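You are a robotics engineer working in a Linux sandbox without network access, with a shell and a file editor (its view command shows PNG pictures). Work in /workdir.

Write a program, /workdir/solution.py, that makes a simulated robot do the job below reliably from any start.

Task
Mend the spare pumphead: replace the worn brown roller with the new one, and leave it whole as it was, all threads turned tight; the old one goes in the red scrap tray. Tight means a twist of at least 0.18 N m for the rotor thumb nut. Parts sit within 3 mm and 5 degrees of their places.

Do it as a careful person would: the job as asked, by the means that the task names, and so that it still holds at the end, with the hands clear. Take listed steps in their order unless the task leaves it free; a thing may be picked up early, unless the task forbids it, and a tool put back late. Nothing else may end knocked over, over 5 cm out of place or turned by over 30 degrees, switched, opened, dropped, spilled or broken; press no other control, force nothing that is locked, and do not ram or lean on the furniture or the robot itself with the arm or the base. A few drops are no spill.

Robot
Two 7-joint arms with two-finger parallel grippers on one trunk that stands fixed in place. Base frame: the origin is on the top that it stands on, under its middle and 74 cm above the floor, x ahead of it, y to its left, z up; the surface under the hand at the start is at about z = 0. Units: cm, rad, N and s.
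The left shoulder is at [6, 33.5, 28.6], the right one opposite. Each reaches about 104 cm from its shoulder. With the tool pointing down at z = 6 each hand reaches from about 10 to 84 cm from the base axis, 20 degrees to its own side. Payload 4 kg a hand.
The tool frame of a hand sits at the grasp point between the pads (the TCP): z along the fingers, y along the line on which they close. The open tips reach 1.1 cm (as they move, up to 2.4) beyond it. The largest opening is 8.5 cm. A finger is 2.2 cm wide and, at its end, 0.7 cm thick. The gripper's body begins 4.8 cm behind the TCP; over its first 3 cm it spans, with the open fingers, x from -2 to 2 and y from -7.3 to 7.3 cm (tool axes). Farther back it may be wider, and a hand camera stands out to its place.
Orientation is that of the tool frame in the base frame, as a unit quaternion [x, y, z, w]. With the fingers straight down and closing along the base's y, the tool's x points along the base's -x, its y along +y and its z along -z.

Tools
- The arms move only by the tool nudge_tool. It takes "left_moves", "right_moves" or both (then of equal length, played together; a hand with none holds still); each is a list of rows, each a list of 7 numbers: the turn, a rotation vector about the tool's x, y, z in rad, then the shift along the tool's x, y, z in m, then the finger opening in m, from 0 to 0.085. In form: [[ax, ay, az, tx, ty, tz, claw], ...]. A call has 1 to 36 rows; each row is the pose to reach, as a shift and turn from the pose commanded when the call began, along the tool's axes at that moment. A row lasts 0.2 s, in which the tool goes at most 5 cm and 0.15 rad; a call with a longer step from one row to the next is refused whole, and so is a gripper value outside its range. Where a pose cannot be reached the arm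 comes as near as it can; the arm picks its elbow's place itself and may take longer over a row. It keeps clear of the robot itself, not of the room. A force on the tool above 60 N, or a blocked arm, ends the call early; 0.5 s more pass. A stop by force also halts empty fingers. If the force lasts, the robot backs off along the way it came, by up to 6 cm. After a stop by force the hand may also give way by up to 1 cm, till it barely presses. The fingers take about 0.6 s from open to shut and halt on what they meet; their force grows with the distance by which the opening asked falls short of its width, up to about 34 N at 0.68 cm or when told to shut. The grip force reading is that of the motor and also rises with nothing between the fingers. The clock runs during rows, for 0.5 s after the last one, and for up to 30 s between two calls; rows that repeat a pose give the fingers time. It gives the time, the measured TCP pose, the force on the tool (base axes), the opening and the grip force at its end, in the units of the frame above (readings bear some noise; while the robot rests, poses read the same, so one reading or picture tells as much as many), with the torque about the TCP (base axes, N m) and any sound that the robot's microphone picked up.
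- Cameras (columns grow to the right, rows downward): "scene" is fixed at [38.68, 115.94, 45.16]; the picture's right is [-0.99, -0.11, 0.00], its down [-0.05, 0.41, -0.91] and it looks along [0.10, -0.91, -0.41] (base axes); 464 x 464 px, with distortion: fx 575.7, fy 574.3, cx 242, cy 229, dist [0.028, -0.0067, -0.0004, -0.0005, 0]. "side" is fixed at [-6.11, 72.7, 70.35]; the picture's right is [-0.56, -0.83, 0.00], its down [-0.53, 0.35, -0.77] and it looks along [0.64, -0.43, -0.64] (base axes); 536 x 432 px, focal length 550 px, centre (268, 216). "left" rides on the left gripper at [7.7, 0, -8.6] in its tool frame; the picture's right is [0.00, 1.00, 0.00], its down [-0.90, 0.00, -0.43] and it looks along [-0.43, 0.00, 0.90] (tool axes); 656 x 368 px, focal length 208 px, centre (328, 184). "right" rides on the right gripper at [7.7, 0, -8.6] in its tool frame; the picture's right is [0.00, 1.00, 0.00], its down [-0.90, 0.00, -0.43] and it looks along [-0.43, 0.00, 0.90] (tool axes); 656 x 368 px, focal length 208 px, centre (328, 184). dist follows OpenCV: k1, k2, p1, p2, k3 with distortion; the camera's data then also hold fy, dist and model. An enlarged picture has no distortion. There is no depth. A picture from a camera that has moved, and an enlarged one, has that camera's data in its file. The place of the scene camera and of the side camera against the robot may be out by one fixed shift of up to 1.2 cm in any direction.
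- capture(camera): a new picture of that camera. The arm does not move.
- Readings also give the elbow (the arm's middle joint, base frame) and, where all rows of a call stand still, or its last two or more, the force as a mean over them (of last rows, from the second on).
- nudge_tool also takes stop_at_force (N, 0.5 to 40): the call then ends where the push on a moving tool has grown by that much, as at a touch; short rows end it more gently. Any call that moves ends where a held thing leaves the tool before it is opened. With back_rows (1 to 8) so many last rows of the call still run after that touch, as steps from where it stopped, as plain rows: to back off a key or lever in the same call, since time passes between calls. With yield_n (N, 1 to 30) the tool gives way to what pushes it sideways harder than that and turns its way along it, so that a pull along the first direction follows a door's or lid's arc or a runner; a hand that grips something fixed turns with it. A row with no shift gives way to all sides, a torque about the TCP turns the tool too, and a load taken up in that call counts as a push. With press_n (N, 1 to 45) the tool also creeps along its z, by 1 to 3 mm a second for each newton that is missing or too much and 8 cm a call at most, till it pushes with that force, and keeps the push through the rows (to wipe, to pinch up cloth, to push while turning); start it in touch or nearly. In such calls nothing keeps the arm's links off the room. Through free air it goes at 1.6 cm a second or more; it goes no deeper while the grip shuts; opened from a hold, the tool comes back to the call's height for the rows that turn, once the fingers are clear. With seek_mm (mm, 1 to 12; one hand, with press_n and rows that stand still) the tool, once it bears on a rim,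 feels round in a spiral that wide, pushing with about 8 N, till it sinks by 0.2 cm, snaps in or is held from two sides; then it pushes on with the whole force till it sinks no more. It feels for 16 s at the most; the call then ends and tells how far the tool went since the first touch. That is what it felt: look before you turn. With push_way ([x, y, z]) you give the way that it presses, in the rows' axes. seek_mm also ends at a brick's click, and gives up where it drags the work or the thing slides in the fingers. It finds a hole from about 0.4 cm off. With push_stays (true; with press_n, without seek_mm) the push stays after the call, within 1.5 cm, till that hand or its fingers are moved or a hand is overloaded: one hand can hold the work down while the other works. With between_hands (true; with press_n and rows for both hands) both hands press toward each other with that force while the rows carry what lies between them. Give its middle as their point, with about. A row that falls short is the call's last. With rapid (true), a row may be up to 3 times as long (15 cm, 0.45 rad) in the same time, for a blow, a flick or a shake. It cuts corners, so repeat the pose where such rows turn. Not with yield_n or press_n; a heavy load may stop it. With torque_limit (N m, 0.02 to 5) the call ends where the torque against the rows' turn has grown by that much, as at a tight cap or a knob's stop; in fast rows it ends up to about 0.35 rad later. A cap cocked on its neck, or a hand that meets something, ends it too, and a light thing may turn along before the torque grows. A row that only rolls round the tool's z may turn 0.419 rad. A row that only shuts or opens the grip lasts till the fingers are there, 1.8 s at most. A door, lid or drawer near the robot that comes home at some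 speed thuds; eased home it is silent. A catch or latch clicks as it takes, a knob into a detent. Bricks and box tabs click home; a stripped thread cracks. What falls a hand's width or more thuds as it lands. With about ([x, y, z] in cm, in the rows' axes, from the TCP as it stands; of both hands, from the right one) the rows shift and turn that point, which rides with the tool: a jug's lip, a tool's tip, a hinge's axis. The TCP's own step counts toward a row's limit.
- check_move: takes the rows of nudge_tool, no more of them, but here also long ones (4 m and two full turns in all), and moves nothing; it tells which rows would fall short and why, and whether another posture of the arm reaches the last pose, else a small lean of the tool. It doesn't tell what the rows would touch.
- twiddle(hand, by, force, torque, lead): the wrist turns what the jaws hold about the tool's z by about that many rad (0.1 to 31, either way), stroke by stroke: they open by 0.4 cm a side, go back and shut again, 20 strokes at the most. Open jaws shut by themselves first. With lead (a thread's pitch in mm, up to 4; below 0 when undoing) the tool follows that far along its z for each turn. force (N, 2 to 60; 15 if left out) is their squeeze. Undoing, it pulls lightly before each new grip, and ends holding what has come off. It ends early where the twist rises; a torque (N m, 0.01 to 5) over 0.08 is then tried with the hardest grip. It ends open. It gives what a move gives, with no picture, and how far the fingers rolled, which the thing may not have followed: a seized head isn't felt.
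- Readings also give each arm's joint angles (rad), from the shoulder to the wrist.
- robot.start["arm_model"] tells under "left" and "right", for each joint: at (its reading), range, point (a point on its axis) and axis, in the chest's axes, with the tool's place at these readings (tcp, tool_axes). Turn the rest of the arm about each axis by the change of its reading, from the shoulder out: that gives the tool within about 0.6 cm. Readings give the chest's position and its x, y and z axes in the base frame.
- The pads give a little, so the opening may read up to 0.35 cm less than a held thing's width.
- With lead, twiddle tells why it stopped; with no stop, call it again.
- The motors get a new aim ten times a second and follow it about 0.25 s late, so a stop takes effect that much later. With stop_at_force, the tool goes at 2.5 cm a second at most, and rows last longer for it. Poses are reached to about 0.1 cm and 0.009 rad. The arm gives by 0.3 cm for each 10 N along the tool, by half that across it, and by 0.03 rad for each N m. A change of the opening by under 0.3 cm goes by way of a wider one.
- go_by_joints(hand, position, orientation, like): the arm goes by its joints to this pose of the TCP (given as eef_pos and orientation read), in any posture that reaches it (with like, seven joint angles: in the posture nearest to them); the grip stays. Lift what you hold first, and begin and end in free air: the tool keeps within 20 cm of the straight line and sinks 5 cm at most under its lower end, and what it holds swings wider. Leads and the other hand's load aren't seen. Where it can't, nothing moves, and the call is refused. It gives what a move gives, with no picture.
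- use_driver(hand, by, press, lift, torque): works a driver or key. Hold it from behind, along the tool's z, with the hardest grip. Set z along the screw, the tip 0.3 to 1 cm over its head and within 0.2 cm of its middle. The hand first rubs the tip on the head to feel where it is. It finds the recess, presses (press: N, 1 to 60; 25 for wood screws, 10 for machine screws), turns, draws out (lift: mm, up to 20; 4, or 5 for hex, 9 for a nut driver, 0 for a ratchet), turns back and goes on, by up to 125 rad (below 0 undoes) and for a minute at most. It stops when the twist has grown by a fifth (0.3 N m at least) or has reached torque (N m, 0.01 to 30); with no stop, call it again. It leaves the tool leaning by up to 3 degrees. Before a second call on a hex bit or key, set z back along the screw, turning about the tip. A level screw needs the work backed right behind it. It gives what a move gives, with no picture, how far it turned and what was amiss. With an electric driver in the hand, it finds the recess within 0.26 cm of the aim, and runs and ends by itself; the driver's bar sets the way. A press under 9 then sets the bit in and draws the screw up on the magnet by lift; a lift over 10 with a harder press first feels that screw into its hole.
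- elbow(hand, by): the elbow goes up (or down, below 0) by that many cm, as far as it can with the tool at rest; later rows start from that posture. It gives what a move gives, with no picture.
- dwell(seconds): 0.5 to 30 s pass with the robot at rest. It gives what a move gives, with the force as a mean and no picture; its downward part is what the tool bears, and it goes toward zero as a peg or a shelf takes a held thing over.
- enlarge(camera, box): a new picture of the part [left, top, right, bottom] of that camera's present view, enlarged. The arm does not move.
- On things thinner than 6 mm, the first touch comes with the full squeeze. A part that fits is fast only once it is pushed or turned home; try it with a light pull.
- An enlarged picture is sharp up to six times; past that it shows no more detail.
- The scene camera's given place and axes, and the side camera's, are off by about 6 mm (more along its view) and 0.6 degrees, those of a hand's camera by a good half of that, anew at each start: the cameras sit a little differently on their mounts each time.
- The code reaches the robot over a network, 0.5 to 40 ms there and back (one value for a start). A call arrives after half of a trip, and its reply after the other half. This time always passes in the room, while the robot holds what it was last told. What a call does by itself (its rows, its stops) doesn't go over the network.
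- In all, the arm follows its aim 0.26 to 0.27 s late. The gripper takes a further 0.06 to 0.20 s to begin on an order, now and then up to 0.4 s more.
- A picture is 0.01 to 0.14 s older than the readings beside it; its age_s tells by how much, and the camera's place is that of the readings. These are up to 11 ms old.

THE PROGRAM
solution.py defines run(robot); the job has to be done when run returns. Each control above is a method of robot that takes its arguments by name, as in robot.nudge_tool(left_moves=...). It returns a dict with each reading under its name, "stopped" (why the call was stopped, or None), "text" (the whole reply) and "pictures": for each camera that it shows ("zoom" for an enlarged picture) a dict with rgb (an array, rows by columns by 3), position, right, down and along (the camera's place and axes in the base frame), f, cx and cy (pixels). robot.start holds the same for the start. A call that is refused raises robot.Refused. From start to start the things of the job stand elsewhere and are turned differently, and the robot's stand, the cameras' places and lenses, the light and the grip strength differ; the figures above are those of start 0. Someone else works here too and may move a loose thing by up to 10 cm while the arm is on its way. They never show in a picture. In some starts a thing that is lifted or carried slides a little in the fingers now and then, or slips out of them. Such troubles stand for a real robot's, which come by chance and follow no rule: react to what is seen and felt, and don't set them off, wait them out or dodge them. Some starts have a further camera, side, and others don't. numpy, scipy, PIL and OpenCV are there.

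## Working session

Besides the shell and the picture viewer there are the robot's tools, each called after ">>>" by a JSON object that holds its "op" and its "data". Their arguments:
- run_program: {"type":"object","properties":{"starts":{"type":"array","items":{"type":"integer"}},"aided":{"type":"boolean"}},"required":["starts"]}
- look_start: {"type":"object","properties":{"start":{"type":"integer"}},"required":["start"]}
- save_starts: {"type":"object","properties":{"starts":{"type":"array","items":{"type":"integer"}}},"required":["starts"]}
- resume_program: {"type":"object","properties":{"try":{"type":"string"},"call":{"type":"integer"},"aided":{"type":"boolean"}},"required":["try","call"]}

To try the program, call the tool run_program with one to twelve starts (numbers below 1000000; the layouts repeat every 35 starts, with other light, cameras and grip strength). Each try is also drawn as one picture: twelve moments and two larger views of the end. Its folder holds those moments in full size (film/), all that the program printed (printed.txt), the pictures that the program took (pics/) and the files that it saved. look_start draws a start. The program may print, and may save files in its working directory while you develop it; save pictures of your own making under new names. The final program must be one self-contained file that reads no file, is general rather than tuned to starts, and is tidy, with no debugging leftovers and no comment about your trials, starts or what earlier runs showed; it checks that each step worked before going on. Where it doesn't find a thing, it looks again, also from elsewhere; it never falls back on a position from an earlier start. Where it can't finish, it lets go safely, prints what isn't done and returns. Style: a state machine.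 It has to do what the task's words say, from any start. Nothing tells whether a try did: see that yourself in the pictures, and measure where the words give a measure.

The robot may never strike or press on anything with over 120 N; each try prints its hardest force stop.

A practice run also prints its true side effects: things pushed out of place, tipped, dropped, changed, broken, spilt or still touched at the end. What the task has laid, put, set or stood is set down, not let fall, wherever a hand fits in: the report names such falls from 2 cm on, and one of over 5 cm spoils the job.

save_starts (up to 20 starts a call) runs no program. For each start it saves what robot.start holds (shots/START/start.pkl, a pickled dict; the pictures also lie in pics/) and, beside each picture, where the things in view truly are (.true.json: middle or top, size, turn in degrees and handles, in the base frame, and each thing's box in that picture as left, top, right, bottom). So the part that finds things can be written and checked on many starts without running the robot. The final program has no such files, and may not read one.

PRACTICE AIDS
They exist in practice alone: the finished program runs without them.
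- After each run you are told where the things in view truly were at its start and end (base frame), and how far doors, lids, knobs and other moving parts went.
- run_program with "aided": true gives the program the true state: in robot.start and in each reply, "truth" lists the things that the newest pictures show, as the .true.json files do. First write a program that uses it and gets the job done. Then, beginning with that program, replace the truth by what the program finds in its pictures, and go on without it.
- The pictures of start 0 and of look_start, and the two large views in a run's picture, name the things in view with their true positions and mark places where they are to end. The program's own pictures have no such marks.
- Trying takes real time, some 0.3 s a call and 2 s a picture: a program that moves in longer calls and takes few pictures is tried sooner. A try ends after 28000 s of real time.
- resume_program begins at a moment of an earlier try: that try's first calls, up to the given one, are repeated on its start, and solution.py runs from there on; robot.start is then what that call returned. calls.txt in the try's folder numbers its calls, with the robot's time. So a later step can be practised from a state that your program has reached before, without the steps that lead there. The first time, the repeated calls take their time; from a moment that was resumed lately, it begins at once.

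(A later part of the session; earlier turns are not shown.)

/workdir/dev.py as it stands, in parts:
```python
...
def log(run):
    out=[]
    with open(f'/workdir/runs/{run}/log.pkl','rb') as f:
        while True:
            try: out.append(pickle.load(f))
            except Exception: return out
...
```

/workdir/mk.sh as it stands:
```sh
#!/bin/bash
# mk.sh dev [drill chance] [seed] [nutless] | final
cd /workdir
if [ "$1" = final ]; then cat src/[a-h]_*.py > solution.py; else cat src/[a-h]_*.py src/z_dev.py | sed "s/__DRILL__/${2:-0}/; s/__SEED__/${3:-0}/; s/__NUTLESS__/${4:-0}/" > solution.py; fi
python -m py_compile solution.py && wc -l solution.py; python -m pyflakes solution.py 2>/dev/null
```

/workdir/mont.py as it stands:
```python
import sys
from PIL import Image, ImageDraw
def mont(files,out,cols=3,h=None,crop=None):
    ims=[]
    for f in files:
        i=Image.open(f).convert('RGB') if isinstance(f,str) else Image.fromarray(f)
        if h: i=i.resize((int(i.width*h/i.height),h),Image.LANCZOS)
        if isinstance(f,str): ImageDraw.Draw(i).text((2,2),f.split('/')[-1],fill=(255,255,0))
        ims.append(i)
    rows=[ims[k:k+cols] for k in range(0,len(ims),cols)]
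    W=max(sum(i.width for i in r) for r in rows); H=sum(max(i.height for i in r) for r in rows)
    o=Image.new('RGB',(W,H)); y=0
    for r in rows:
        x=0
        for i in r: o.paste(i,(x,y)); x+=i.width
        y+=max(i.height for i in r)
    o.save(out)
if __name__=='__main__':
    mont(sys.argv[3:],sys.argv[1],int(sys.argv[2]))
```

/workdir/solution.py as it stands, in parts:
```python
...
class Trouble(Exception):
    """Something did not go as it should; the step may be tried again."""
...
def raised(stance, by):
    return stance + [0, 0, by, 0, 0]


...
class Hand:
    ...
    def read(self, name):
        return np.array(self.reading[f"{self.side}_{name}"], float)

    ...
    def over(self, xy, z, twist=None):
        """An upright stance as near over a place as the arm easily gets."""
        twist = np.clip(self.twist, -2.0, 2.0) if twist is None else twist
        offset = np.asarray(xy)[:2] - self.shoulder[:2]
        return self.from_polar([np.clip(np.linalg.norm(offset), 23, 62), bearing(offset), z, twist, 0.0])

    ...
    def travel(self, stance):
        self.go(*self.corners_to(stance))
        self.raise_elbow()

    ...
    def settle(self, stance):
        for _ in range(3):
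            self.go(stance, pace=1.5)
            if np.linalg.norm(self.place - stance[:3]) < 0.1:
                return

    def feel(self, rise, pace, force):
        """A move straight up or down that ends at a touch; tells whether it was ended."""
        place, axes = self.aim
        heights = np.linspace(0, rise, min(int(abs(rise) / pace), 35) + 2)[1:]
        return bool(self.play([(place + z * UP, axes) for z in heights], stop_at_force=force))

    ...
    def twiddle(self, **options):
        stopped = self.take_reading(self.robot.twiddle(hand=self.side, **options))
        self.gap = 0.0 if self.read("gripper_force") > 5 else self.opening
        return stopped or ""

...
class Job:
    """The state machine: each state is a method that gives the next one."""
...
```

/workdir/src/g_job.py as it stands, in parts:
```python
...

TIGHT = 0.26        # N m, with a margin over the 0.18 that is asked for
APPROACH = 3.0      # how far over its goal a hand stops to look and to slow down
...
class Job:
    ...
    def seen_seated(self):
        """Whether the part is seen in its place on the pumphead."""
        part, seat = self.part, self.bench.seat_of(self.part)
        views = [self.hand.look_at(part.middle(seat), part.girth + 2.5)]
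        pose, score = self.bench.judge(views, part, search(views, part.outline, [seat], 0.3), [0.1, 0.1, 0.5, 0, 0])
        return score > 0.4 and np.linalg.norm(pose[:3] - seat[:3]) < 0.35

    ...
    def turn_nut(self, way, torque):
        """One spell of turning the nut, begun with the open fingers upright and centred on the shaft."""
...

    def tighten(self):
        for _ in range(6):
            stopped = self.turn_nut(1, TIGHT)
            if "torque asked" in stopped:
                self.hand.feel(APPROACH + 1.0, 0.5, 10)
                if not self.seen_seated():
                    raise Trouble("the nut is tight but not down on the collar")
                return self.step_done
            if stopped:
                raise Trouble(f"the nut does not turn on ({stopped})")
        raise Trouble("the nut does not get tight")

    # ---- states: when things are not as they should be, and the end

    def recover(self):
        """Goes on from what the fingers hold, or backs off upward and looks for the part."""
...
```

```bash
cd /workdir && python - <<'E'
from dev import *
import os
out=[]
for d in sorted(glob.glob('/workdir/runs/02[345]_*')+glob.glob('/workdir/runs/01[67]_*')):
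    run=os.path.basename(d)
    L=log(run)
    f=[max(r.get('left_gripper_force',0),r.get('right_gripper_force',0)) for n,kw,r in L]
    out.append((round(float(np.median([x for x in f if x>15])),1),int(run.split('start')[1])))
print(sorted(set(out)))
E
cat src/[a-h]_*.py > solution.py && cat >> solution.py <<'E'


def run(robot):
    job = Job(robot)
    job.steps = job.steps[:1]
    def probe():
        hand, nut = job.hand, job.bench.nut
        side = hand.side
        stance = hand.over(job.bench.head, nut.seat + nut.grip, 1.2)
        stance[:2] = job.bench.head[:2]
        hand.gap = 4.1
        hand.travel(stance)
        hand.settle(raised(stance, 4.0)); hand.settle(stance)
        def yaw():
            t = {x['name']: x for x in robot.capture(camera=side).get('truth', []) if 'centre' in x}
            y = lambda n: [v for k, v in t.get(n, {}).items() if 'turn' in k or 'yaw' in k][0]
            return round((y('spare pumphead') - y('rotor thumb nut') + 90) % 360 - 90), y('spare pumphead')
        for torque in (0.26, 0.30, 0.34, 0.40, 0.55):
            hand.settle(stance)
            s = hand.twiddle(by=2.0, lead=1.0, force=25, torque=torque)
            print(torque, yaw(), hand.reading.get('fingers rolled'), hand.reading.get('heard', ''), s.replace('the twist at the wrist rose to the torque asked for', 'ok'))
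    job.finish = probe
    job.run()
E
python -m py_compile solution.py
```

```text
[(26.2, 93), (31.7, 103), (31.8, 29), (31.8, 46), (31.8, 93), (31.8, 103), (31.8, 104), (32.7, 114), (32.8, 42), (32.8, 43), (32.8, 91), (32.8, 109), (33.7, 96), (33.8, 113), (34.7, 111), (34.8, 35), (34.8, 90), (34.8, 101), (35.7, 38), (35.7, 98), (35.8, 89), (35.8, 92), (35.8, 98), (36.7, 105), (36.8, 33), (36.8, 37), (36.8, 40), (36.8, 94), (36.8, 95), (36.8, 102), (37.7, 6), (37.7, 25), (37.8, 9), (38.8, 31), (38.8, 55), (38.8, 88), (39.7, 97), (39.7, 99), (39.8, 106), (39.8, 110), (40.7, 26), (40.7, 87), (40.8, 32), (40.8, 47), (40.8, 58), (40.8, 87), (40.8, 100), (41.7, 27), (41.7, 30), (41.7, 34), (41.8, 45), (41.8, 48), (41.8, 107), (41.8, 108), (42.7, 36), (42.8, 28), (44.7, 112)]
```

>>> {"op": "run_program", "data": {"starts": [93,103,29,46,104,114,42,109,108,112,115,36], "aided": true}}

```text
start 93: the program ran to its end; ended at 208 s after 98 calls; force stops 0; side effects: none; picture: runs/030_start93/film.png
truly, at the start (base frame, cm): spare pumphead middle [30.7, 32.7, 4.2], turned -119.0 degrees; new roller middle [11.9, 21.5, 1.6], turned 15.0 degrees; white roller middle [30.7, 30.6, 4.7], turned -119.0 degrees; white roller middle [32.5, 33.7, 4.7], turned -119.0 degrees; rotor disc middle [30.7, 32.7, 6.3], turned -119.0 degrees; brass collar middle [30.7, 32.7, 7.2], turned -119.0 degrees; rotor thumb nut middle [30.7, 32.7, 8.6], turned -119.0 degrees; clear rotor cover middle [30.7, 32.7, 7.6], turned -119.0 degrees; worn brown roller middle [28.9, 33.7, 4.7], turned -119.0 degrees; red scrap tray top [40.3, 47.3, 0.4], turned -104.0 degrees; red scrap tray middle [40.3, 47.3, 1.4], turned -104.0 degrees; green spares tray middle [10.3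, 18.1, 0.6], turned -164.0 degrees
truly, at the end (base frame, cm): spare pumphead middle [30.7, 32.7, 4.2], turned -119.0 degrees; new roller middle [11.9, 21.5, 1.6], turned 15.0 degrees; white roller middle [30.7, 30.6, 4.7], turned -119.0 degrees; white roller middle [32.5, 33.8, 4.7], turned -119.0 degrees; rotor disc middle [30.7, 32.7, 6.3], turned -119.0 degrees; brass collar middle [30.7, 32.7, 7.2], turned -119.0 degrees; rotor thumb nut middle [30.7, 32.7, 8.6], turned -162.0 degrees; clear rotor cover middle [49.9, 29.6, 4.6], turned -116.0 degrees; worn brown roller middle [28.8, 33.7, 4.7], turned -119.0 degrees; red scrap tray top [40.3, 47.3, 0.4], turned -104.0 degrees; red scrap tray middle [40.3, 47.3, 1.4], turned -104.0 degrees; green spares tray middle [10.3, 18.1, 0.6], turned -164.0 degrees
set_aside: the left hand did not get to its place (stopped in row 7 (left hand): the held thing left the tool; the commanded pose is now the measured one)
cover: set aside
0.26 (26, -119.0) 0.192  ok
0.3 (28, -119.0) 0.262  ok
0.34 (31, -119.0) 0.262  ok
0.4 (40, -119.0) 0.367  ok
0.55 (43, -119.0) 2.007

start 103: the program ran to its end; ended at 174 s after 86 calls; force stops 0; side effects: none; picture: runs/030_start103/film.png
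truly, at the start (base frame, cm): spare pumphead middle [39.3, -10.3, 4.2], turned 97.0 degrees; new roller middle [17.8, -4.5, 1.2], turned 44.0 degrees; white roller middle [38.1, -8.7, 4.7], turned 97.0 degrees; white roller middle [38.5, -12.3, 4.7], turned 97.0 degrees; rotor disc middle [39.3, -10.3, 6.3], turned 97.0 degrees; brass collar middle [39.3, -10.3, 7.2], turned 97.0 degrees; rotor thumb nut middle [39.3, -10.3, 8.6], turned 97.0 degrees; clear rotor cover middle [39.3, -10.3, 7.6], turned 97.0 degrees; worn brown roller middle [41.4, -10.1, 4.7], turned 97.0 degrees; red scrap tray top [47.1, -28.6, 0.4], turned 154.0 degrees; red scrap tray middle [47.1, -28.6, 1.4], turned 154.0 degrees
truly, at the end (base frame, cm): spare pumphead middle [39.3, -10.3, 4.2], turned 97.0 degrees; new roller middle [17.8, -4.5, 1.2], turned 44.0 degrees; white roller middle [38.1, -8.7, 4.7], turned 97.0 degrees; white roller middle [38.5, -12.3, 4.7], turned 97.0 degrees; rotor disc middle [39.3, -10.3, 6.3], turned 96.0 degrees; brass collar middle [39.3, -10.3, 7.2], turned 96.0 degrees; rotor thumb nut middle [39.3, -10.3, 8.6], turned 50.0 degrees; clear rotor cover middle [30.6, 3.0, 4.6], turned 111.0 degrees; worn brown roller middle [41.4, -10.1, 4.7], turned 97.0 degrees; red scrap tray top [47.1, -28.6, 0.4], turned 154.0 degrees; red scrap tray middle [47.1, -28.6, 1.4], turned 154.0 degrees; green spares tray middle [16.6, 6.7, 0.6], turned 153.0 degrees; flow frame middle [34.4, -42.0, -14.6], turned 135.0 degrees
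cover: set aside
0.26 (29, 97.0) 0.192  ok
0.3 (38, 97.0) 0.017  ok
0.34 (41, 97.0) 0.017  ok
0.4 (43, 97.0) 0.017  ok
0.55 (47, 97.0) 2.007

start 29: the program ran to its end; ended at 154 s after 63 calls; force stops 0; side effects: none; picture: runs/030_start29/film.png
truly, at the start (base frame, cm): spare pumphead middle [20.5, -4.3, 4.2], turned 20.0 degrees; new roller middle [41.9, 4.4, 1.2], turned -3.0 degrees; white roller middle [21.9, -2.7, 4.7], turned 20.0 degrees; rotor disc middle [20.5, -4.3, 6.3], turned 20.0 degrees; brass collar middle [20.5, -4.3, 7.2], turned 20.0 degrees; rotor thumb nut middle [20.5, -4.3, 8.6], turned 20.0 degrees; clear rotor cover middle [20.5, -4.3, 7.6], turned 20.0 degrees; worn brown roller middle [21.2, -6.3, 4.7], turned 20.0 degrees; red scrap tray top [28.1, -25.9, 0.4], turned 79.0 degrees; red scrap tray middle [28.1, -25.9, 1.4], turned 79.0 degrees; green spares tray middle [30.6, 11.7, 0.6], turned 76.0 degrees
truly, at the end (base frame, cm): spare pumphead middle [20.5, -4.3, 4.2], turned 20.0 degrees; new roller middle [41.9, 4.4, 1.2], turned -3.0 degrees; white roller middle [21.9, -2.7, 4.7], turned 20.0 degrees; white roller middle [18.4, -4.0, 4.7], turned 20.0 degrees; rotor disc middle [20.5, -4.3, 6.3], turned 20.0 degrees; brass collar middle [20.5, -4.3, 7.2], turned 20.0 degrees; rotor thumb nut middle [20.5, -4.3, 8.6], turned -27.0 degrees; clear rotor cover middle [39.6, -9.5, 4.6], turned 35.0 degrees; worn brown roller middle [21.2, -6.3, 4.7], turned 20.0 degrees; red scrap tray top [28.1, -25.9, 0.4], turned 79.0 degrees; green spares tray middle [30.6, 11.7, 0.6], turned 76.0 degrees; red scrap tray middle [28.1, -25.9, 1.4], turned 79.0 degrees; plate board middle [-3.0, -23.0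, -15.7], turned 90.0 degrees
cover: set aside
0.26 (25, 20.0) 0.192  ok
0.3 (34, 20.0) 0.384  ok
0.34 (37, 20.0) 0.017  ok
0.4 (45, 20.0) 2.007  
0.55 (47, 20.0) 2.007

start 46: the program ran to its end; ended at 147 s after 64 calls; force stops 0; side effects: none; picture: runs/030_start46/film.png
truly, at the start (base frame, cm): spare pumphead middle [44.2, -3.1, 4.2], turned 99.0 degrees; new roller middle [22.9, 11.4, 1.2], turned 20.0 degrees; white roller middle [42.9, -1.4, 4.7], turned 99.0 degrees; white roller middle [43.5, -5.0, 4.7], turned 99.0 degrees; rotor disc middle [44.2, -3.1, 6.3], turned 99.0 degrees; brass collar middle [44.2, -3.1, 7.2], turned 99.0 degrees; rotor thumb nut middle [44.2, -3.1, 8.6], turned 99.0 degrees; clear rotor cover middle [44.2, -3.1, 7.6], turned 99.0 degrees; worn brown roller middle [46.3, -2.8, 4.7], turned 99.0 degrees; red scrap tray top [21.3, -10.4, 0.4], turned 106.0 degrees; green spares tray middle [34.8, 13.5, 0.6], turned 83.0 degrees; red scrap tray middle [21.3, -10.4, 1.4], turned 106.0 degrees
truly, at the end (base frame, cm): spare pumphead middle [44.2, -3.1, 4.2], turned 99.0 degrees; new roller middle [22.9, 11.4, 1.2], turned 20.0 degrees; white roller middle [42.9, -1.4, 4.7], turned 99.0 degrees; white roller middle [43.5, -5.0, 4.7], turned 99.0 degrees; rotor disc middle [44.2, -3.1, 6.3], turned 99.0 degrees; brass collar middle [44.2, -3.1, 7.2], turned 99.0 degrees; rotor thumb nut middle [44.2, -3.1, 8.6], turned 54.0 degrees; clear rotor cover middle [41.2, -22.4, 4.6], turned 84.0 degrees; worn brown roller middle [46.3, -2.7, 4.7], turned 99.0 degrees; red scrap tray top [21.3, -10.4, 0.4], turned 106.0 degrees; green spares tray middle [34.8, 13.5, 0.6], turned 83.0 degrees;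 red scrap tray middle [21.3, -10.4, 1.4], turned 106.0 degrees
cover: set aside
0.26 (26, 99.0) 0.175  ok
0.3 (27, 99.0) 0.262  ok
0.34 (36, 99.0) 0.017  ok
0.4 (42, 99.0) 0.017  ok
0.55 (45, 99.0) 2.007

start 104: the program ran to its end; ended at 165 s after 83 calls; force stops 0; side effects: none; picture: runs/030_start104/film.png
truly, at the start (base frame, cm): spare pumphead middle [35.1, -8.4, 4.2], turned 85.0 degrees; new roller middle [13.1, -4.1, 1.2], turned 166.0 degrees; white roller middle [34.2, -6.5, 4.7], turned 85.0 degrees; white roller middle [33.9, -10.1, 4.7], turned 85.0 degrees; rotor disc middle [35.1, -8.4, 6.3], turned 85.0 degrees; brass collar middle [35.1, -8.4, 7.2], turned 85.0 degrees; rotor thumb nut middle [35.1, -8.4, 8.6], turned 85.0 degrees; clear rotor cover middle [35.1, -8.4, 7.6], turned 85.0 degrees; worn brown roller middle [37.2, -8.6, 4.7], turned 85.0 degrees; red scrap tray top [49.7, -29.2, 0.4], turned 144.0 degrees; red scrap tray middle [49.7, -29.2, 1.4], turned 144.0 degrees
truly, at the end (base frame, cm): spare pumphead middle [35.1, -8.4, 4.2], turned 85.0 degrees; new roller middle [13.1, -4.1, 1.2], turned 166.0 degrees; white roller middle [34.2, -6.5, 4.7], turned 85.0 degrees; white roller middle [33.9, -10.1, 4.7], turned 85.0 degrees; rotor disc middle [35.1, -8.4, 6.3], turned 85.0 degrees; brass collar middle [35.1, -8.4, 7.2], turned 85.0 degrees; rotor thumb nut middle [35.1, -8.4, 8.6], turned 42.0 degrees; clear rotor cover middle [35.4, -23.5, 4.6], turned 70.0 degrees; worn brown roller middle [37.2, -8.6, 4.7], turned 85.0 degrees; red scrap tray top [49.7, -29.2, 0.4], turned 144.0 degrees; green spares tray middle [17.8, 4.1, 0.6], turned 141.0 degrees; red scrap tray middle [49.7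, -29.2, 1.4], turned 144.0 degrees
cover: set aside
0.26 (26, 85.0) 0.471  ok
0.3 (28, 85.0) 0.017  ok
0.34 (31, 85.0) 0.017  ok
0.4 (35, 85.0) 0.017  ok
0.55 (43, 85.0) 2.007

start 114: the program ran to its end; ended at 146 s after 63 calls; force stops 0; side effects: none; picture: runs/030_start114/film.png
truly, at the start (base frame, cm): spare pumphead middle [32.8, -33.1, 4.2], turned 74.0 degrees; new roller middle [36.5, -17.9, 1.2], turned 85.0 degrees; white roller middle [32.3, -31.1, 4.7], turned 74.0 degrees; white roller middle [31.3, -34.6, 4.7], turned 74.0 degrees; rotor disc middle [32.8, -33.1, 6.3], turned 74.0 degrees; brass collar middle [32.8, -33.1, 7.2], turned 74.0 degrees; rotor thumb nut middle [32.8, -33.1, 8.6], turned 74.0 degrees; clear rotor cover middle [32.8, -33.1, 7.6], turned 74.0 degrees; worn brown roller middle [34.8, -33.7, 4.7], turned 74.0 degrees; red scrap tray top [51.7, -19.9, 0.4], turned -8.0 degrees; green spares tray middle [27.4, -3.6, 0.6], turned 106.0 degrees; red scrap tray middle [51.7, -19.9, 1.4], turned -8.0 degrees
truly, at the end (base frame, cm): spare pumphead middle [32.8, -33.1, 4.2], turned 74.0 degrees; new roller middle [36.5, -17.9, 1.2], turned 85.0 degrees; white roller middle [32.3, -31.1, 4.7], turned 74.0 degrees; white roller middle [31.3, -34.6, 4.7], turned 74.0 degrees; rotor disc middle [32.8, -33.1, 6.3], turned 74.0 degrees; brass collar middle [32.8, -33.1, 7.2], turned 74.0 degrees; rotor thumb nut middle [32.8, -33.1, 8.6], turned 24.0 degrees; clear rotor cover middle [51.4, -39.5, 4.6], turned 59.0 degrees; worn brown roller middle [34.8, -33.7, 4.7], turned 74.0 degrees; red scrap tray top [51.7, -19.9, 0.4], turned -8.0 degrees; red scrap tray middle [51.7, -19.9, 1.4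], turned -8.0 degrees; green spares tray middle [27.4, -3.6, 0.6], turned 106.0 degrees; flow frame middle [45.0, -52.6, -14.6], turned 135.0 degrees; plate board middle [31.8, -57.3, -15.7], turned 135.0 degrees
cover: set aside
0.26 (27, 74.0) 0.471  ok
0.3 (28, 74.0) 0.017  ok
0.34 (33, 74.0) 0.017  ok
0.4 (36, 74.0) 0.017  ok
0.55 (50, 74.0) 2.007

start 42: the program ran to its end; ended at 145 s after 66 calls; force stops 0; side effects: none; picture: runs/030_start42/film.png
truly, at the start (base frame, cm): spare pumphead middle [46.3, -35.0, 4.2], turned 151.0 degrees; new roller middle [34.3, -26.8, 1.2], turned 4.0 degrees; white roller middle [44.2, -35.1, 4.7], turned 151.0 degrees; white roller middle [47.4, -36.8, 4.7], turned 151.0 degrees; rotor disc middle [46.3, -35.0, 6.3], turned 151.0 degrees; brass collar middle [46.3, -35.0, 7.2], turned 151.0 degrees; rotor thumb nut middle [46.3, -35.0, 8.6], turned 151.0 degrees; clear rotor cover middle [46.3, -35.0, 7.6], turned 151.0 degrees; worn brown roller middle [47.4, -33.2, 4.7], turned 151.0 degrees; red scrap tray top [59.1, -50.8, 0.4], turned 169.0 degrees; red scrap tray middle [59.1, -50.8, 1.4], turned 169.0 degrees; green spares tray middle [29.7, -17.6, 0.6], turned 150.0 degrees
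truly, at the end (base frame, cm): spare pumphead middle [46.3, -35.0, 4.2], turned 151.0 degrees; new roller middle [34.3, -26.8, 1.2], turned 4.0 degrees; white roller middle [44.2, -35.0, 4.7], turned 151.0 degrees; white roller middle [47.4, -36.8, 4.7], turned 151.0 degrees; rotor disc middle [46.3, -35.0, 6.3], turned 151.0 degrees; brass collar middle [46.3, -35.0, 7.2], turned 151.0 degrees; rotor thumb nut middle [46.3, -35.0, 8.6], turned 104.0 degrees; clear rotor cover middle [35.0, -50.9, 4.6], turned 121.0 degrees; worn brown roller middle [47.4, -33.2, 4.7], turned 151.0 degrees; red scrap tray top [59.1, -50.8, 0.4], turned 169.0 degrees; red scrap tray middle [59.1, -50.8, 1.4], turned 169.0 degrees; green spares tray middle [29.7, -17.6, 0.6], turned 150.0 degrees
cover: set aside
0.26 (27, 151.0) 0.192  ok
0.3 (33, 151.0) 0.297  ok
0.34 (40, 151.0) 0.367  ok
0.4 (42, 151.0) 0.017  ok
0.55 (47, 151.0) 2.007

start 109: the program ran to its end; ended at 148 s after 71 calls; force stops 0; side effects: none; picture: runs/030_start109/film.png
truly, at the start (base frame, cm): spare pumphead middle [40.1, -40.2, 4.2], turned 70.0 degrees; new roller middle [42.2, -3.2, 1.2], turned -8.0 degrees; white roller middle [39.8, -38.2, 4.7], turned 70.0 degrees; white roller middle [38.6, -41.6, 4.7], turned 70.0 degrees; rotor disc middle [40.1, -40.2, 6.3], turned 70.0 degrees; brass collar middle [40.1, -40.2, 7.2], turned 70.0 degrees; rotor thumb nut middle [40.1, -40.2, 8.6], turned 70.0 degrees; clear rotor cover middle [40.1, -40.2, 7.6], turned 70.0 degrees; worn brown roller middle [42.1, -40.9, 4.7], turned 70.0 degrees; red scrap tray top [65.3, -47.8, 0.4], turned 156.0 degrees; red scrap tray middle [65.3, -47.8, 1.4], turned 156.0 degrees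; green spares tray middle [28.6, -17.7, 0.6], turned 108.0 degrees
truly, at the end (base frame, cm): spare pumphead middle [40.1, -40.2, 4.2], turned 71.0 degrees; new roller middle [42.2, -3.2, 1.2], turned -8.0 degrees; white roller middle [39.8, -38.1, 4.7], turned 71.0 degrees; white roller middle [38.5, -41.6, 4.7], turned 71.0 degrees; rotor disc middle [40.1, -40.2, 6.3], turned 70.0 degrees; brass collar middle [40.1, -40.2, 7.2], turned 70.0 degrees; rotor thumb nut middle [40.1, -40.2, 8.6], turned 23.0 degrees; clear rotor cover middle [36.6, -59.3, 4.6], turned 41.0 degrees; worn brown roller middle [42.1, -40.9, 4.7], turned 71.0 degrees; red scrap tray top [65.3, -47.8, 0.4], turned 156.0 degrees; green spares tray middle [28.6, -17.7, 0.6], turned 108.0 degrees; red scrap tray middle [65.3, -47.8, 1.4], turned 156.0 degrees; plate board middle [42.5, -67.9, -15.7], turned 135.0 degrees
cover: set aside
0.26 (24, 70.0) 0.192  ok
0.3 (29, 70.0) 0.017  ok
0.34 (34, 71.0) 0.017  ok
0.4 (47, 71.0) 2.007  
0.55 (48, 71.0) 2.007

start 108: the program ran to its end; ended at 145 s after 63 calls; force stops 0; side effects: none; picture: runs/030_start108/film.png
truly, at the start (base frame, cm): spare pumphead middle [49.0, -34.7, 4.2], turned -174.0 degrees; new roller middle [33.8, -26.4, 1.2], turned 78.0 degrees; white roller middle [47.3, -36.0, 4.7], turned -174.0 degrees; white roller middle [50.9, -35.6, 4.7], turned -174.0 degrees; rotor disc middle [49.0, -34.7, 6.3], turned -174.0 degrees; brass collar middle [49.0, -34.7, 7.2], turned -174.0 degrees; rotor thumb nut middle [49.0, -34.7, 8.6], turned -174.0 degrees; clear rotor cover middle [49.0, -34.7, 7.6], turned -174.0 degrees; worn brown roller middle [48.8, -32.7, 4.7], turned -174.0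 degrees; red scrap tray top [61.6, -52.2, 0.4], turned 104.0 degrees; red scrap tray middle [61.6, -52.2, 1.4], turned 104.0 degrees; green spares tray middle [35.1, -12.1, 0.6], turned 126.0 degrees
truly, at the end (base frame, cm): spare pumphead middle [49.0, -34.8, 4.2], turned -176.0 degrees; new roller middle [33.8, -26.4, 1.2], turned 78.0 degrees; white roller middle [47.3, -36.0, 4.7], turned -176.0 degrees; white roller middle [50.9, -35.7, 4.7], turned -176.0 degrees; rotor disc middle [49.0, -34.8, 6.3], turned -176.0 degrees; brass collar middle [49.0, -34.8, 7.2], turned -176.0 degrees; rotor thumb nut middle [49.0, -34.8, 8.6], turned 134.0 degrees; clear rotor cover middle [41.2, -53.1, 4.6], turned 156.0 degrees; worn brown roller middle [48.8, -32.7, 4.7], turned -176.0 degrees; red scrap tray top [61.6, -52.2, 0.4], turned 104.0 degrees; red scrap tray middle [61.6, -52.2, 1.4], turned 104.0 degrees; green spares tray middle [35.1, -12.1, 0.6], turned 126.0 degrees
cover: set aside
0.26 (33, -174.0) 0.297  ok
0.3 (36, -174.0) 0.017  ok
0.34 (44, -174.0) 0.017  ok
0.4 (47, -174.0) 0.017  ok
0.55 (50, -176.0) 2.007

start 112: the program ran to its end; ended at 135 s after 63 calls; force stops 0; side effects: none; picture: runs/030_start112/film.png
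truly, at the start (base frame, cm): spare pumphead middle [46.4, -35.0, 4.2], turned 151.0 degrees; new roller middle [34.3, -26.8, 1.2], turned 4.0 degrees; white roller middle [44.3, -35.0, 4.7], turned 151.0 degrees; white roller middle [47.4, -36.8, 4.7], turned 151.0 degrees; rotor disc middle [46.4, -35.0, 6.3], turned 151.0 degrees; brass collar middle [46.4, -35.0, 7.2], turned 151.0 degrees; rotor thumb nut middle [46.4, -35.0, 8.6], turned 151.0 degrees; clear rotor cover middle [46.4, -35.0, 7.6], turned 151.0 degrees; worn brown roller middle [47.4, -33.2, 4.7], turned 151.0 degrees; red scrap tray top [59.2, -50.8, 0.4], turned 169.0 degrees; green spares tray middle [29.7, -17.6, 0.6], turned 150.0 degrees; red scrap tray middle [59.2, -50.8, 1.4], turned 169.0 degrees
truly, at the end (base frame, cm): spare pumphead middle [46.4, -35.0, 4.2], turned 151.0 degrees; new roller middle [34.3, -26.8, 1.2], turned 4.0 degrees; white roller middle [44.3, -35.0, 4.7], turned 151.0 degrees; white roller middle [47.4, -36.8, 4.7], turned 151.0 degrees; rotor disc middle [46.4, -35.0, 6.3], turned 151.0 degrees; brass collar middle [46.4, -35.0, 7.2], turned 151.0 degrees; rotor thumb nut middle [46.4, -35.0, 8.6], turned 101.0 degrees; clear rotor cover middle [34.9, -51.0, 4.6], turned 121.0 degrees; worn brown roller middle [47.4, -33.2, 4.7], turned 151.0 degrees; red scrap tray top [59.2, -50.8, 0.4], turned 169.0 degrees; red scrap tray middle [59.2, -50.8, 1.4], turned 169.0 degrees; green spares tray middle [29.7, -17.6, 0.6], turned 150.0 degrees
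cover: set aside
0.26 (28, 151.0) 0.192  ok
0.3 (37, 151.0) 0.017  ok
0.34 (48, 151.0) 0.017  ok
0.4 (48, 151.0) 0.017  ok
0.55 (50, 151.0) 0.017  ok

start 115: the program ran to its end; ended at 138 s after 65 calls; force stops 0; side effects: none; picture: runs/030_start115/film.png
truly, at the start (base frame, cm): spare pumphead middle [50.2, -23.3, 4.2], turned 86.0 degrees; new roller middle [54.0, -3.5, 1.2], turned 94.0 degrees; white roller middle [49.2, -21.4, 4.7], turned 86.0 degrees; white roller middle [49.0, -25.0, 4.7], turned 86.0 degrees; rotor disc middle [50.2, -23.3, 6.3], turned 86.0 degrees; brass collar middle [50.2, -23.3, 7.2], turned 86.0 degrees; rotor thumb nut middle [50.2, -23.3, 8.6], turned 86.0 degrees; clear rotor cover middle [50.2, -23.3, 7.6], turned 86.0 degrees; worn brown roller middle [52.3, -23.4, 4.7], turned 86.0 degrees; red scrap tray top [64.8, -34.7, 0.4], turned 159.0 degrees; green spares tray middle [34.2, -4.8, 0.6], turned 152.0 degrees; red scrap tray middle [64.8, -34.7, 1.4], turned 159.0 degrees
truly, at the end (base frame, cm): spare pumphead middle [50.1, -23.3, 4.2], turned 86.0 degrees; new roller middle [54.0, -3.5, 1.2], turned 94.0 degrees; white roller middle [49.2, -21.4, 4.7], turned 86.0 degrees; white roller middle [49.0, -25.0, 4.7], turned 86.0 degrees; rotor disc middle [50.1, -23.3, 6.3], turned 86.0 degrees; brass collar middle [50.1, -23.3, 7.2], turned 86.0 degrees; rotor thumb nut middle [50.1, -23.3, 8.6], turned 43.0 degrees; clear rotor cover middle [46.4, -42.4, 4.6], turned 56.0 degrees; worn brown roller middle [52.2, -23.4, 4.7], turned 86.0 degrees; red scrap tray top [64.8, -34.7, 0.4], turned 159.0 degrees; red scrap tray middle [64.8, -34.7, 1.4], turned 159.0 degrees; green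 spares tray middle [34.2, -4.8, 0.6], turned 152.0 degrees
cover: set aside
0.26 (24, 86.0) 0.471  ok
0.3 (27, 86.0) 0.017  ok
0.34 (33, 86.0) 0.017  ok
0.4 (38, 86.0) 0.017  ok
0.55 (43, 86.0) 2.007

start 36: the program ran to its end; ended at 140 s after 63 calls; force stops 0; side effects: none; picture: runs/030_start36/film.png
truly, at the start (base frame, cm): spare pumphead middle [30.5, 34.2, 4.2], turned -172.0 degrees; new roller middle [23.8, 45.4, 1.2], turned 15.0 degrees; white roller middle [28.9, 32.9, 4.7], turned -172.0 degrees; white roller middle [32.5, 33.4, 4.7], turned -172.0 degrees; rotor disc middle [30.5, 34.2, 6.3], turned -172.0 degrees; brass collar middle [30.5, 34.2, 7.2], turned -172.0 degrees; rotor thumb nut middle [30.5, 34.2, 8.6], turned -172.0 degrees; clear rotor cover middle [30.5, 34.2, 7.6], turned -172.0 degrees; worn brown roller middle [30.2, 36.3, 4.7], turned -172.0 degrees; red scrap tray top [44.5, 62.6, 0.4], turned -160.0 degrees; red scrap tray middle [44.5, 62.6, 1.4], turned -160.0 degrees; green spares tray middle [15.4, 17.9, 0.6], turned -116.0 degrees
truly, at the end (base frame, cm): spare pumphead middle [30.5, 34.2, 4.2], turned -171.0 degrees; new roller middle [23.8, 45.4, 1.2], turned 15.0 degrees; white roller middle [28.9, 32.9, 4.7], turned -171.0 degrees; white roller middle [32.4, 33.4, 4.7], turned -171.0 degrees; rotor disc middle [30.5, 34.2, 6.3], turned -172.0 degrees; brass collar middle [30.5, 34.2, 7.2], turned -172.0 degrees; rotor thumb nut middle [30.5, 34.2, 8.6], turned 135.0 degrees; clear rotor cover middle [49.5, 29.9, 4.6], turned -172.0 degrees; worn brown roller middle [30.2, 36.3, 4.7], turned -171.0 degrees; red scrap tray top [44.5, 62.6, 0.4], turned -160.0 degrees; green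 spares tray middle [15.4, 17.9, 0.6], turned -116.0 degrees; red scrap tray middle [44.5, 62.6, 1.4], turned -160.0 degrees; plate board middle [64.4, 31.8, -15.7], turned -135.0 degrees
cover: set aside
0.26 (27, -172.0) 0.192  ok
0.3 (31, -172.0) 0.017  ok
0.34 (43, -172.0) 0.0  ok
0.4 (50, -171.0) 0.017  ok
0.55 (54, -171.0) 0.122  ok
```

```bash
cd /workdir && python - <<'E'
p='src/g_job.py'; s=open(p).read()
old='''    def tighten(self):
        for _ in range(6):
            stopped = self.turn_nut(1, TIGHT)
            if "torque asked" in stopped:
                self.hand.feel(APPROACH + 1.0, 0.5, 10)
                if not self.seen_seated():
                    raise Trouble("the nut is tight but not down on the collar")
                return self.step_done
            if stopped:
                raise Trouble(f"the nut does not turn on ({stopped})")
        raise Trouble("the nut does not get tight")
'''
new='''    def tighten(self):
        """Turns the nut on till it has withstood the full twist twice in a row."""
        withstood = 0
        for _ in range(8):
            stopped = self.turn_nut(1, TIGHT)
            withstood = withstood + 1 if "torque asked" in stopped else 0
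            if stopped and not withstood:
                raise Trouble(f"the nut does not turn on ({stopped})")
            if withstood == 2:
                self.hand.feel(APPROACH + 1.0, 0.5, 10)
                if not self.seen_seated():
                    raise Trouble("the nut is tight but not down on the collar")
                return self.step_done
        raise Trouble("the nut does not get tight")
'''
assert old in s
s=s.replace(old,new).replace("TIGHT = 0.26 ","TIGHT = 0.30 ")
open(p,'w').write(s)
E
grep -n "^TIGHT" src/g_job.py
cat src/[a-h]_*.py > solution.py && cat >> solution.py <<'E'


def run(robot):
    job = Job(robot)
    job.steps = job.steps[:-1]
    def probe():
        hand, nut = job.hand, job.bench.nut
        side = hand.side
        stance = hand.over(job.bench.head, nut.seat + nut.grip, 0.0)
        stance[:2] = job.bench.head[:2]
        hand.settle(raised(stance, 4.0)); hand.settle(stance)
        def move(a, n=2, **k):
            return robot.nudge_tool(**{side + '_moves': [[0, 0, a * (j + 1) / n, 0, 0, 0, 0.0] for j in range(n)]}, **k)
        def yaw():
            t = {x['name']: x for x in robot.capture(camera=side).get('truth', []) if 'centre' in x}
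            y = lambda n: [v for k, v in t.get(n, {}).items() if 'turn' in k or 'yaw' in k][0]
            return round((y('rotor thumb nut') - y('spare pumphead')) % 360)
        move(0.0); move(0.0); out = [('start', yaw())]
        r = move(0.08); out.append(('do', r[side + '_torque'][2], yaw()))
        for k in range(12):
            r = move(-0.08); out.append((r[side + '_torque'][2], yaw()))
        print(out)
    job.finish = probe
    job.run()
E
python -m py_compile solution.py
```

```text
3:TIGHT = 0.30        # N m, with a margin over the 0.18 that is asked for
```

>>> {"op": "run_program", "data": {"starts": [108,115,104,29,117,109], "aided": true}}

```text
start 108: the program ran to its end; ended at 652 s after 249 calls; force stops 0; side effects: mh nut is still touched; picture: runs/031_start108/film.png
truly, at the start (base frame, cm): spare pumphead middle [49.0, -34.7, 4.2], turned -174.0 degrees; new roller middle [33.8, -26.4, 1.2], turned 78.0 degrees; white roller middle [47.3, -36.0, 4.7], turned -174.0 degrees; white roller middle [50.9, -35.6, 4.7], turned -174.0 degrees; rotor disc middle [49.0, -34.7, 6.3], turned -174.0 degrees; brass collar middle [49.0, -34.7, 7.2], turned -174.0 degrees; rotor thumb nut middle [49.0, -34.7, 8.6], turned -174.0 degrees; clear rotor cover middle [49.0, -34.7, 7.6], turned -174.0 degrees; worn brown roller middle [48.8, -32.7, 4.7], turned -174.0 degrees; red scrap tray top [61.6, -52.2, 0.4], turned 104.0 degrees; red scrap tray middle [61.6, -52.2, 1.4], turned 104.0 degrees; green spares tray middle [35.1, -12.1, 0.6], turned 126.0 degrees
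truly, at the end (base frame, cm): spare pumphead middle [48.9, -34.7, 4.2], turned -174.0 degrees; new roller middle [48.7, -32.7, 4.7], turned 53.0 degrees; white roller middle [50.8, -35.6, 4.7], turned -174.0 degrees; rotor disc middle [48.9, -34.7, 6.3], turned -174.0 degrees; brass collar middle [48.9, -34.8, 7.2], turned -174.0 degrees; rotor thumb nut middle [48.9, -34.7, 8.6], turned -117.0 degrees; clear rotor cover middle [41.1, -53.1, 4.6], turned 156.0 degrees; worn brown roller middle [61.2, -52.0, 1.6], turned 171.0 degrees; red scrap tray top [61.6, -52.2, 0.4], turned 104.0 degrees; red scrap tray middle [61.6, -52.2, 1.4], turned 104.0 degrees; green spares tray middle [35.1, -12.1, 0.6], turned 126.0 degrees
cover: set aside
thumb nut: set aside
collar: set aside
disc: set aside
worn roller: put in the scrap tray
new roller: mounted
disc: mounted
collar: mounted
thumb nut: mounted
[('start', 6), ('do', 0.27, 3), (-0.12, 6), (-0.14, 11), (-0.17, 15), (0.02, 20), (-0.07, 25), (-0.1, 29), (-0.08, 34), (-0.09, 38), (-0.05, 43), (-0.02, 48), (-0.03, 52), (-0.04, 57)]

start 115: the program ran to its end; ended at 673 s after 259 calls; force stops 0; side effects: mh nut is still touched; picture: runs/031_start115/film.png
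truly, at the start (base frame, cm): spare pumphead middle [50.2, -23.3, 4.2], turned 86.0 degrees; new roller middle [54.0, -3.5, 1.2], turned 94.0 degrees; white roller middle [49.2, -21.4, 4.7], turned 86.0 degrees; white roller middle [49.0, -25.0, 4.7], turned 86.0 degrees; rotor disc middle [50.2, -23.3, 6.3], turned 86.0 degrees; brass collar middle [50.2, -23.3, 7.2], turned 86.0 degrees; rotor thumb nut middle [50.2, -23.3, 8.6], turned 86.0 degrees; clear rotor cover middle [50.2, -23.3, 7.6], turned 86.0 degrees; worn brown roller middle [52.3, -23.4, 4.7], turned 86.0 degrees; red scrap tray top [64.8, -34.7, 0.4], turned 159.0 degrees; green spares tray middle [34.2, -4.8, 0.6], turned 152.0 degrees; red scrap tray middle [64.8, -34.7, 1.4], turned 159.0 degrees
truly, at the end (base frame, cm): spare pumphead middle [50.2, -23.3, 4.2], turned 86.0 degrees; new roller middle [52.3, -23.5, 4.7], turned 75.0 degrees; white roller middle [49.3, -21.4, 4.7], turned 86.0 degrees; white roller middle [49.0, -25.1, 4.7], turned 86.0 degrees; rotor disc middle [50.2, -23.3, 6.3], turned 86.0 degrees; brass collar middle [50.2, -23.3, 7.2], turned 86.0 degrees; rotor thumb nut middle [50.2, -23.3, 8.6], turned -108.0 degrees; clear rotor cover middle [46.3, -42.5, 4.6], turned 56.0 degrees; worn brown roller middle [64.4, -34.6, 1.6], turned 71.0 degrees; red scrap tray top [64.8, -34.7, 0.4], turned 159.0 degrees; red scrap tray middle [64.8, -34.7, 1.4], turned 159.0 degrees; green spares tray middle [34.2, -4.8, 0.6], turned 152.0 degrees
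cover: set aside
thumb nut: set aside
collar: set aside
disc: set aside
worn roller: put in the scrap tray
new roller: mounted
disc: mounted
collar: mounted
thumb nut: mounted
[('start', 111), ('do', 0.16, 111), (-0.28, 115), (-0.25, 119), (-0.03, 124), (-0.16, 129), (-0.06, 133), (-0.11, 138), (-0.1, 143), (-0.06, 147), (0.0, 152), (-0.06, 156), (-0.03, 161), (-0.01, 166)]

start 104: the program ran to its end; ended at 686 s after 276 calls; force stops 0; side effects: mh nut is still touched; picture: runs/031_start104/film.png
truly, at the start (base frame, cm): spare pumphead middle [35.1, -8.4, 4.2], turned 85.0 degrees; new roller middle [13.1, -4.1, 1.2], turned 166.0 degrees; white roller middle [34.2, -6.5, 4.7], turned 85.0 degrees; white roller middle [33.9, -10.1, 4.7], turned 85.0 degrees; rotor disc middle [35.1, -8.4, 6.3], turned 85.0 degrees; brass collar middle [35.1, -8.4, 7.2], turned 85.0 degrees; rotor thumb nut middle [35.1, -8.4, 8.6], turned 85.0 degrees; clear rotor cover middle [35.1, -8.4, 7.6], turned 85.0 degrees; worn brown roller middle [37.2, -8.6, 4.7], turned 85.0 degrees; red scrap tray top [49.7, -29.2, 0.4], turned 144.0 degrees; red scrap tray middle [49.7, -29.2, 1.4], turned 144.0 degrees
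truly, at the end (base frame, cm): spare pumphead middle [35.1, -8.4, 4.2], turned 85.0 degrees; new roller middle [37.3, -8.5, 4.7], turned 117.0 degrees; white roller middle [34.2, -6.4, 4.7], turned 85.0 degrees; rotor disc middle [35.1, -8.4, 6.3], turned 85.0 degrees; brass collar middle [35.1, -8.4, 7.2], turned 84.0 degrees; rotor thumb nut middle [35.1, -8.4, 8.6], turned -136.0 degrees; clear rotor cover middle [49.9, -13.6, 4.6], turned 70.0 degrees; worn brown roller middle [49.4, -29.1, 1.6], turned 53.0 degrees; red scrap tray top [49.7, -29.2, 0.4], turned 144.0 degrees; green spares tray middle [17.8, 4.1, 0.6], turned 141.0 degrees; red scrap tray middle [49.7, -29.2, 1.4], turned 144.0 degrees
cover: set aside
thumb nut: set aside
collar: set aside
disc: set aside
worn roller: put in the scrap tray
new roller: mounted
disc: mounted
collar: mounted
thumb nut: mounted
[('start', 96), ('do', 0.32, 96), (-0.13, 96), (-0.13, 97), (-0.33, 98), (-0.39, 102), (-0.21, 106), (-0.11, 111), (-0.26, 116), (-0.14, 121), (-0.14, 125), (-0.13, 130), (-0.12, 134), (0.04, 139)]

start 29: the program ran to its end; ended at 670 s after 259 calls; force stops 0; side effects: mh nut is still touched; picture: runs/031_start29/film.png
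truly, at the start (base frame, cm): spare pumphead middle [20.5, -4.3, 4.2], turned 20.0 degrees; new roller middle [41.9, 4.4, 1.2], turned -3.0 degrees; white roller middle [21.9, -2.7, 4.7], turned 20.0 degrees; rotor disc middle [20.5, -4.3, 6.3], turned 20.0 degrees; brass collar middle [20.5, -4.3, 7.2], turned 20.0 degrees; rotor thumb nut middle [20.5, -4.3, 8.6], turned 20.0 degrees; clear rotor cover middle [20.5, -4.3, 7.6], turned 20.0 degrees; worn brown roller middle [21.2, -6.3, 4.7], turned 20.0 degrees; red scrap tray top [28.1, -25.9, 0.4], turned 79.0 degrees; red scrap tray middle [28.1, -25.9, 1.4], turned 79.0 degrees; green spares tray middle [30.6, 11.7, 0.6], turned 76.0 degrees
truly, at the end (base frame, cm): spare pumphead middle [20.5, -4.3, 4.2], turned 21.0 degrees; new roller middle [21.2, -6.3, 4.7], turned -26.0 degrees; white roller middle [21.8, -2.7, 4.7], turned 21.0 degrees; rotor disc middle [20.4, -4.3, 6.3], turned 20.0 degrees; brass collar middle [20.4, -4.3, 7.2], turned 21.0 degrees; rotor thumb nut middle [20.5, -4.3, 8.6], turned 23.0 degrees; clear rotor cover middle [39.6, -9.6, 4.6], turned 35.0 degrees; worn brown roller middle [27.9, -25.8, 1.6], turned 21.0 degrees; red scrap tray top [28.1, -25.9, 0.4], turned 79.0 degrees; green spares tray middle [30.6, 11.7, 0.6], turned 76.0 degrees; red scrap tray middle [28.1, -25.9, 1.4], turned 79.0 degrees; plate board middle [-3.0, -23.0, -15.7], turned 90.0 degrees
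cover: set aside
thumb nut: set aside
collar: set aside
disc: set aside
worn roller: put in the scrap tray
new roller: mounted
disc: mounted
collar: mounted
thumb nut: mounted
[('start', 320), ('do', 0.45, 320), (-0.08, 320), (-0.3, 320), (-0.3, 322), (-0.39, 326), (-0.2, 331), (-0.24, 335), (-0.25, 340), (-0.22, 345), (-0.14, 349), (-0.13, 354), (-0.06, 358), (-0.05, 2)]

start 117: the program ran to its end; ended at 658 s after 260 calls; force stops 0; side effects: mh nut is still touched; picture: runs/031_start117/film.png
truly, at the start (base frame, cm): spare pumphead middle [48.6, -28.8, 4.2], turned 138.0 degrees; new roller middle [35.3, -21.2, 1.2], turned 148.0 degrees; white roller middle [46.6, -28.3, 4.7], turned 138.0 degrees; white roller middle [49.3, -30.8, 4.7], turned 138.0 degrees; rotor disc middle [48.6, -28.8, 6.3], turned 138.0 degrees; brass collar middle [48.6, -28.8, 7.2], turned 138.0 degrees; rotor thumb nut middle [48.6, -28.8, 8.6], turned 138.0 degrees; clear rotor cover middle [48.6, -28.8, 7.6], turned 138.0 degrees; worn brown roller middle [50.1, -27.2, 4.7], turned 138.0 degrees; red scrap tray top [57.8, -44.4, 0.4], turned 111.0 degrees; red scrap tray middle [57.8, -44.4, 1.4], turned 111.0 degrees; green spares tray middle [26.7, -7.7, 0.6], turned 142.0 degrees
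truly, at the end (base frame, cm): spare pumphead middle [48.6, -28.7, 4.2], turned 138.0 degrees; new roller middle [50.0, -27.2, 4.7], turned 135.0 degrees; white roller middle [46.6, -28.3, 4.7], turned 138.0 degrees; white roller middle [49.2, -30.7, 4.7], turned 138.0 degrees; rotor disc middle [48.6, -28.8, 6.3], turned 138.0 degrees; brass collar middle [48.6, -28.7, 7.2], turned 138.0 degrees; rotor thumb nut middle [48.6, -28.7, 8.6], turned -140.0 degrees; clear rotor cover middle [37.3, -44.8, 4.6], turned 108.0 degrees; worn brown roller middle [57.6, -44.4, 1.6], turned 123.0 degrees; red scrap tray top [57.8, -44.4, 0.4], turned 111.0 degrees; red scrap tray middle [57.8, -44.4, 1.4], turned 111.0 degrees; green spares tray middle [26.7, -7.7, 0.6], turned 142.0 degrees
cover: set aside
thumb nut: set aside
collar: set aside
disc: set aside
worn roller: put in the scrap tray
new roller: mounted
disc: mounted
collar: mounted
thumb nut: mounted
[('start', 39), ('do', 0.4, 36), (-0.14, 36), (-0.38, 36), (-0.31, 41), (-0.12, 45), (-0.18, 50), (-0.2, 55), (-0.13, 59), (-0.1, 64), (-0.1, 68), (-0.06, 73), (-0.04, 77), (-0.04, 82)]

start 109: the program ran to its end; ended at 677 s after 280 calls; force stops 0; side effects: mh nut is still touched; picture: runs/031_start109/film.png
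truly, at the start (base frame, cm): spare pumphead middle [40.1, -40.2, 4.2], turned 70.0 degrees; new roller middle [42.2, -3.2, 1.2], turned -8.0 degrees; white roller middle [39.8, -38.2, 4.7], turned 70.0 degrees; white roller middle [38.6, -41.6, 4.7], turned 70.0 degrees; rotor disc middle [40.1, -40.2, 6.3], turned 70.0 degrees; brass collar middle [40.1, -40.2, 7.2], turned 70.0 degrees; rotor thumb nut middle [40.1, -40.2, 8.6], turned 70.0 degrees; clear rotor cover middle [40.1, -40.2, 7.6], turned 70.0 degrees; worn brown roller middle [42.1, -40.9, 4.7], turned 70.0 degrees; red scrap tray top [65.3, -47.8, 0.4], turned 156.0 degrees; red scrap tray middle [65.3, -47.8, 1.4], turned 156.0 degrees; green spares tray middle [28.6, -17.7, 0.6], turned 108.0 degrees
truly, at the end (base frame, cm): spare pumphead middle [40.1, -40.3, 4.2], turned 71.0 degrees; new roller middle [42.1, -41.0, 4.7], turned -59.0 degrees; white roller middle [39.7, -38.2, 4.7], turned 70.0 degrees; rotor disc middle [40.0, -40.3, 6.3], turned 71.0 degrees; brass collar middle [40.1, -40.2, 7.2], turned 71.0 degrees; rotor thumb nut middle [40.1, -40.3, 8.6], turned -98.0 degrees; clear rotor cover middle [36.5, -59.3, 4.6], turned 41.0 degrees; worn brown roller middle [64.9, -47.7, 1.6], turned 71.0 degrees; red scrap tray top [65.3, -47.8, 0.4], turned 156.0 degrees; green spares tray middle [28.6, -17.7, 0.6], turned 108.0 degrees; red scrap tray middle [65.3, -47.8, 1.4], turned 156.0 degrees; plate board middle [42.5, -67.9, -15.7], turned 135.0 degrees
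cover: set aside
thumb nut: set aside
collar: set aside
disc: set aside
worn roller: put in the scrap tray
new roller: mounted
disc: mounted
collar: mounted
thumb nut: mounted
[('start', 148), ('do', 0.25, 144), (-0.25, 144), (-0.32, 146), (-0.32, 151), (-0.19, 155), (-0.22, 159), (-0.18, 163), (-0.08, 168), (-0.06, 172), (0.0, 177), (-0.04, 182), (-0.07, 186), (-0.07, 191)]
```

```bash
cd /workdir && sed -i 's/^TIGHT = 0.30        # N m.*/TIGHT = 0.34        # N m; well over the 0.18 that is asked for, as the twist is read with noise/' src/g_job.py && grep -n "^TIGHT" src/g_job.py && ./mk.sh final && awk 'length > 120' solution.py; mkdir -p old/v2i && cp src/*.py old/v2i/; grep -n -i -E "truth|open\(|pickle|trial run|start [0-9]|debug|TODO" solution.py; tail -5 solution.py
```

```text
3:TIGHT = 0.34        # N m; well over the 0.18 that is asked for, as the twist is read with noise
1669 solution.py
            hand.travel(hand.lookout)


def run(robot):
    Job(robot).run()
```

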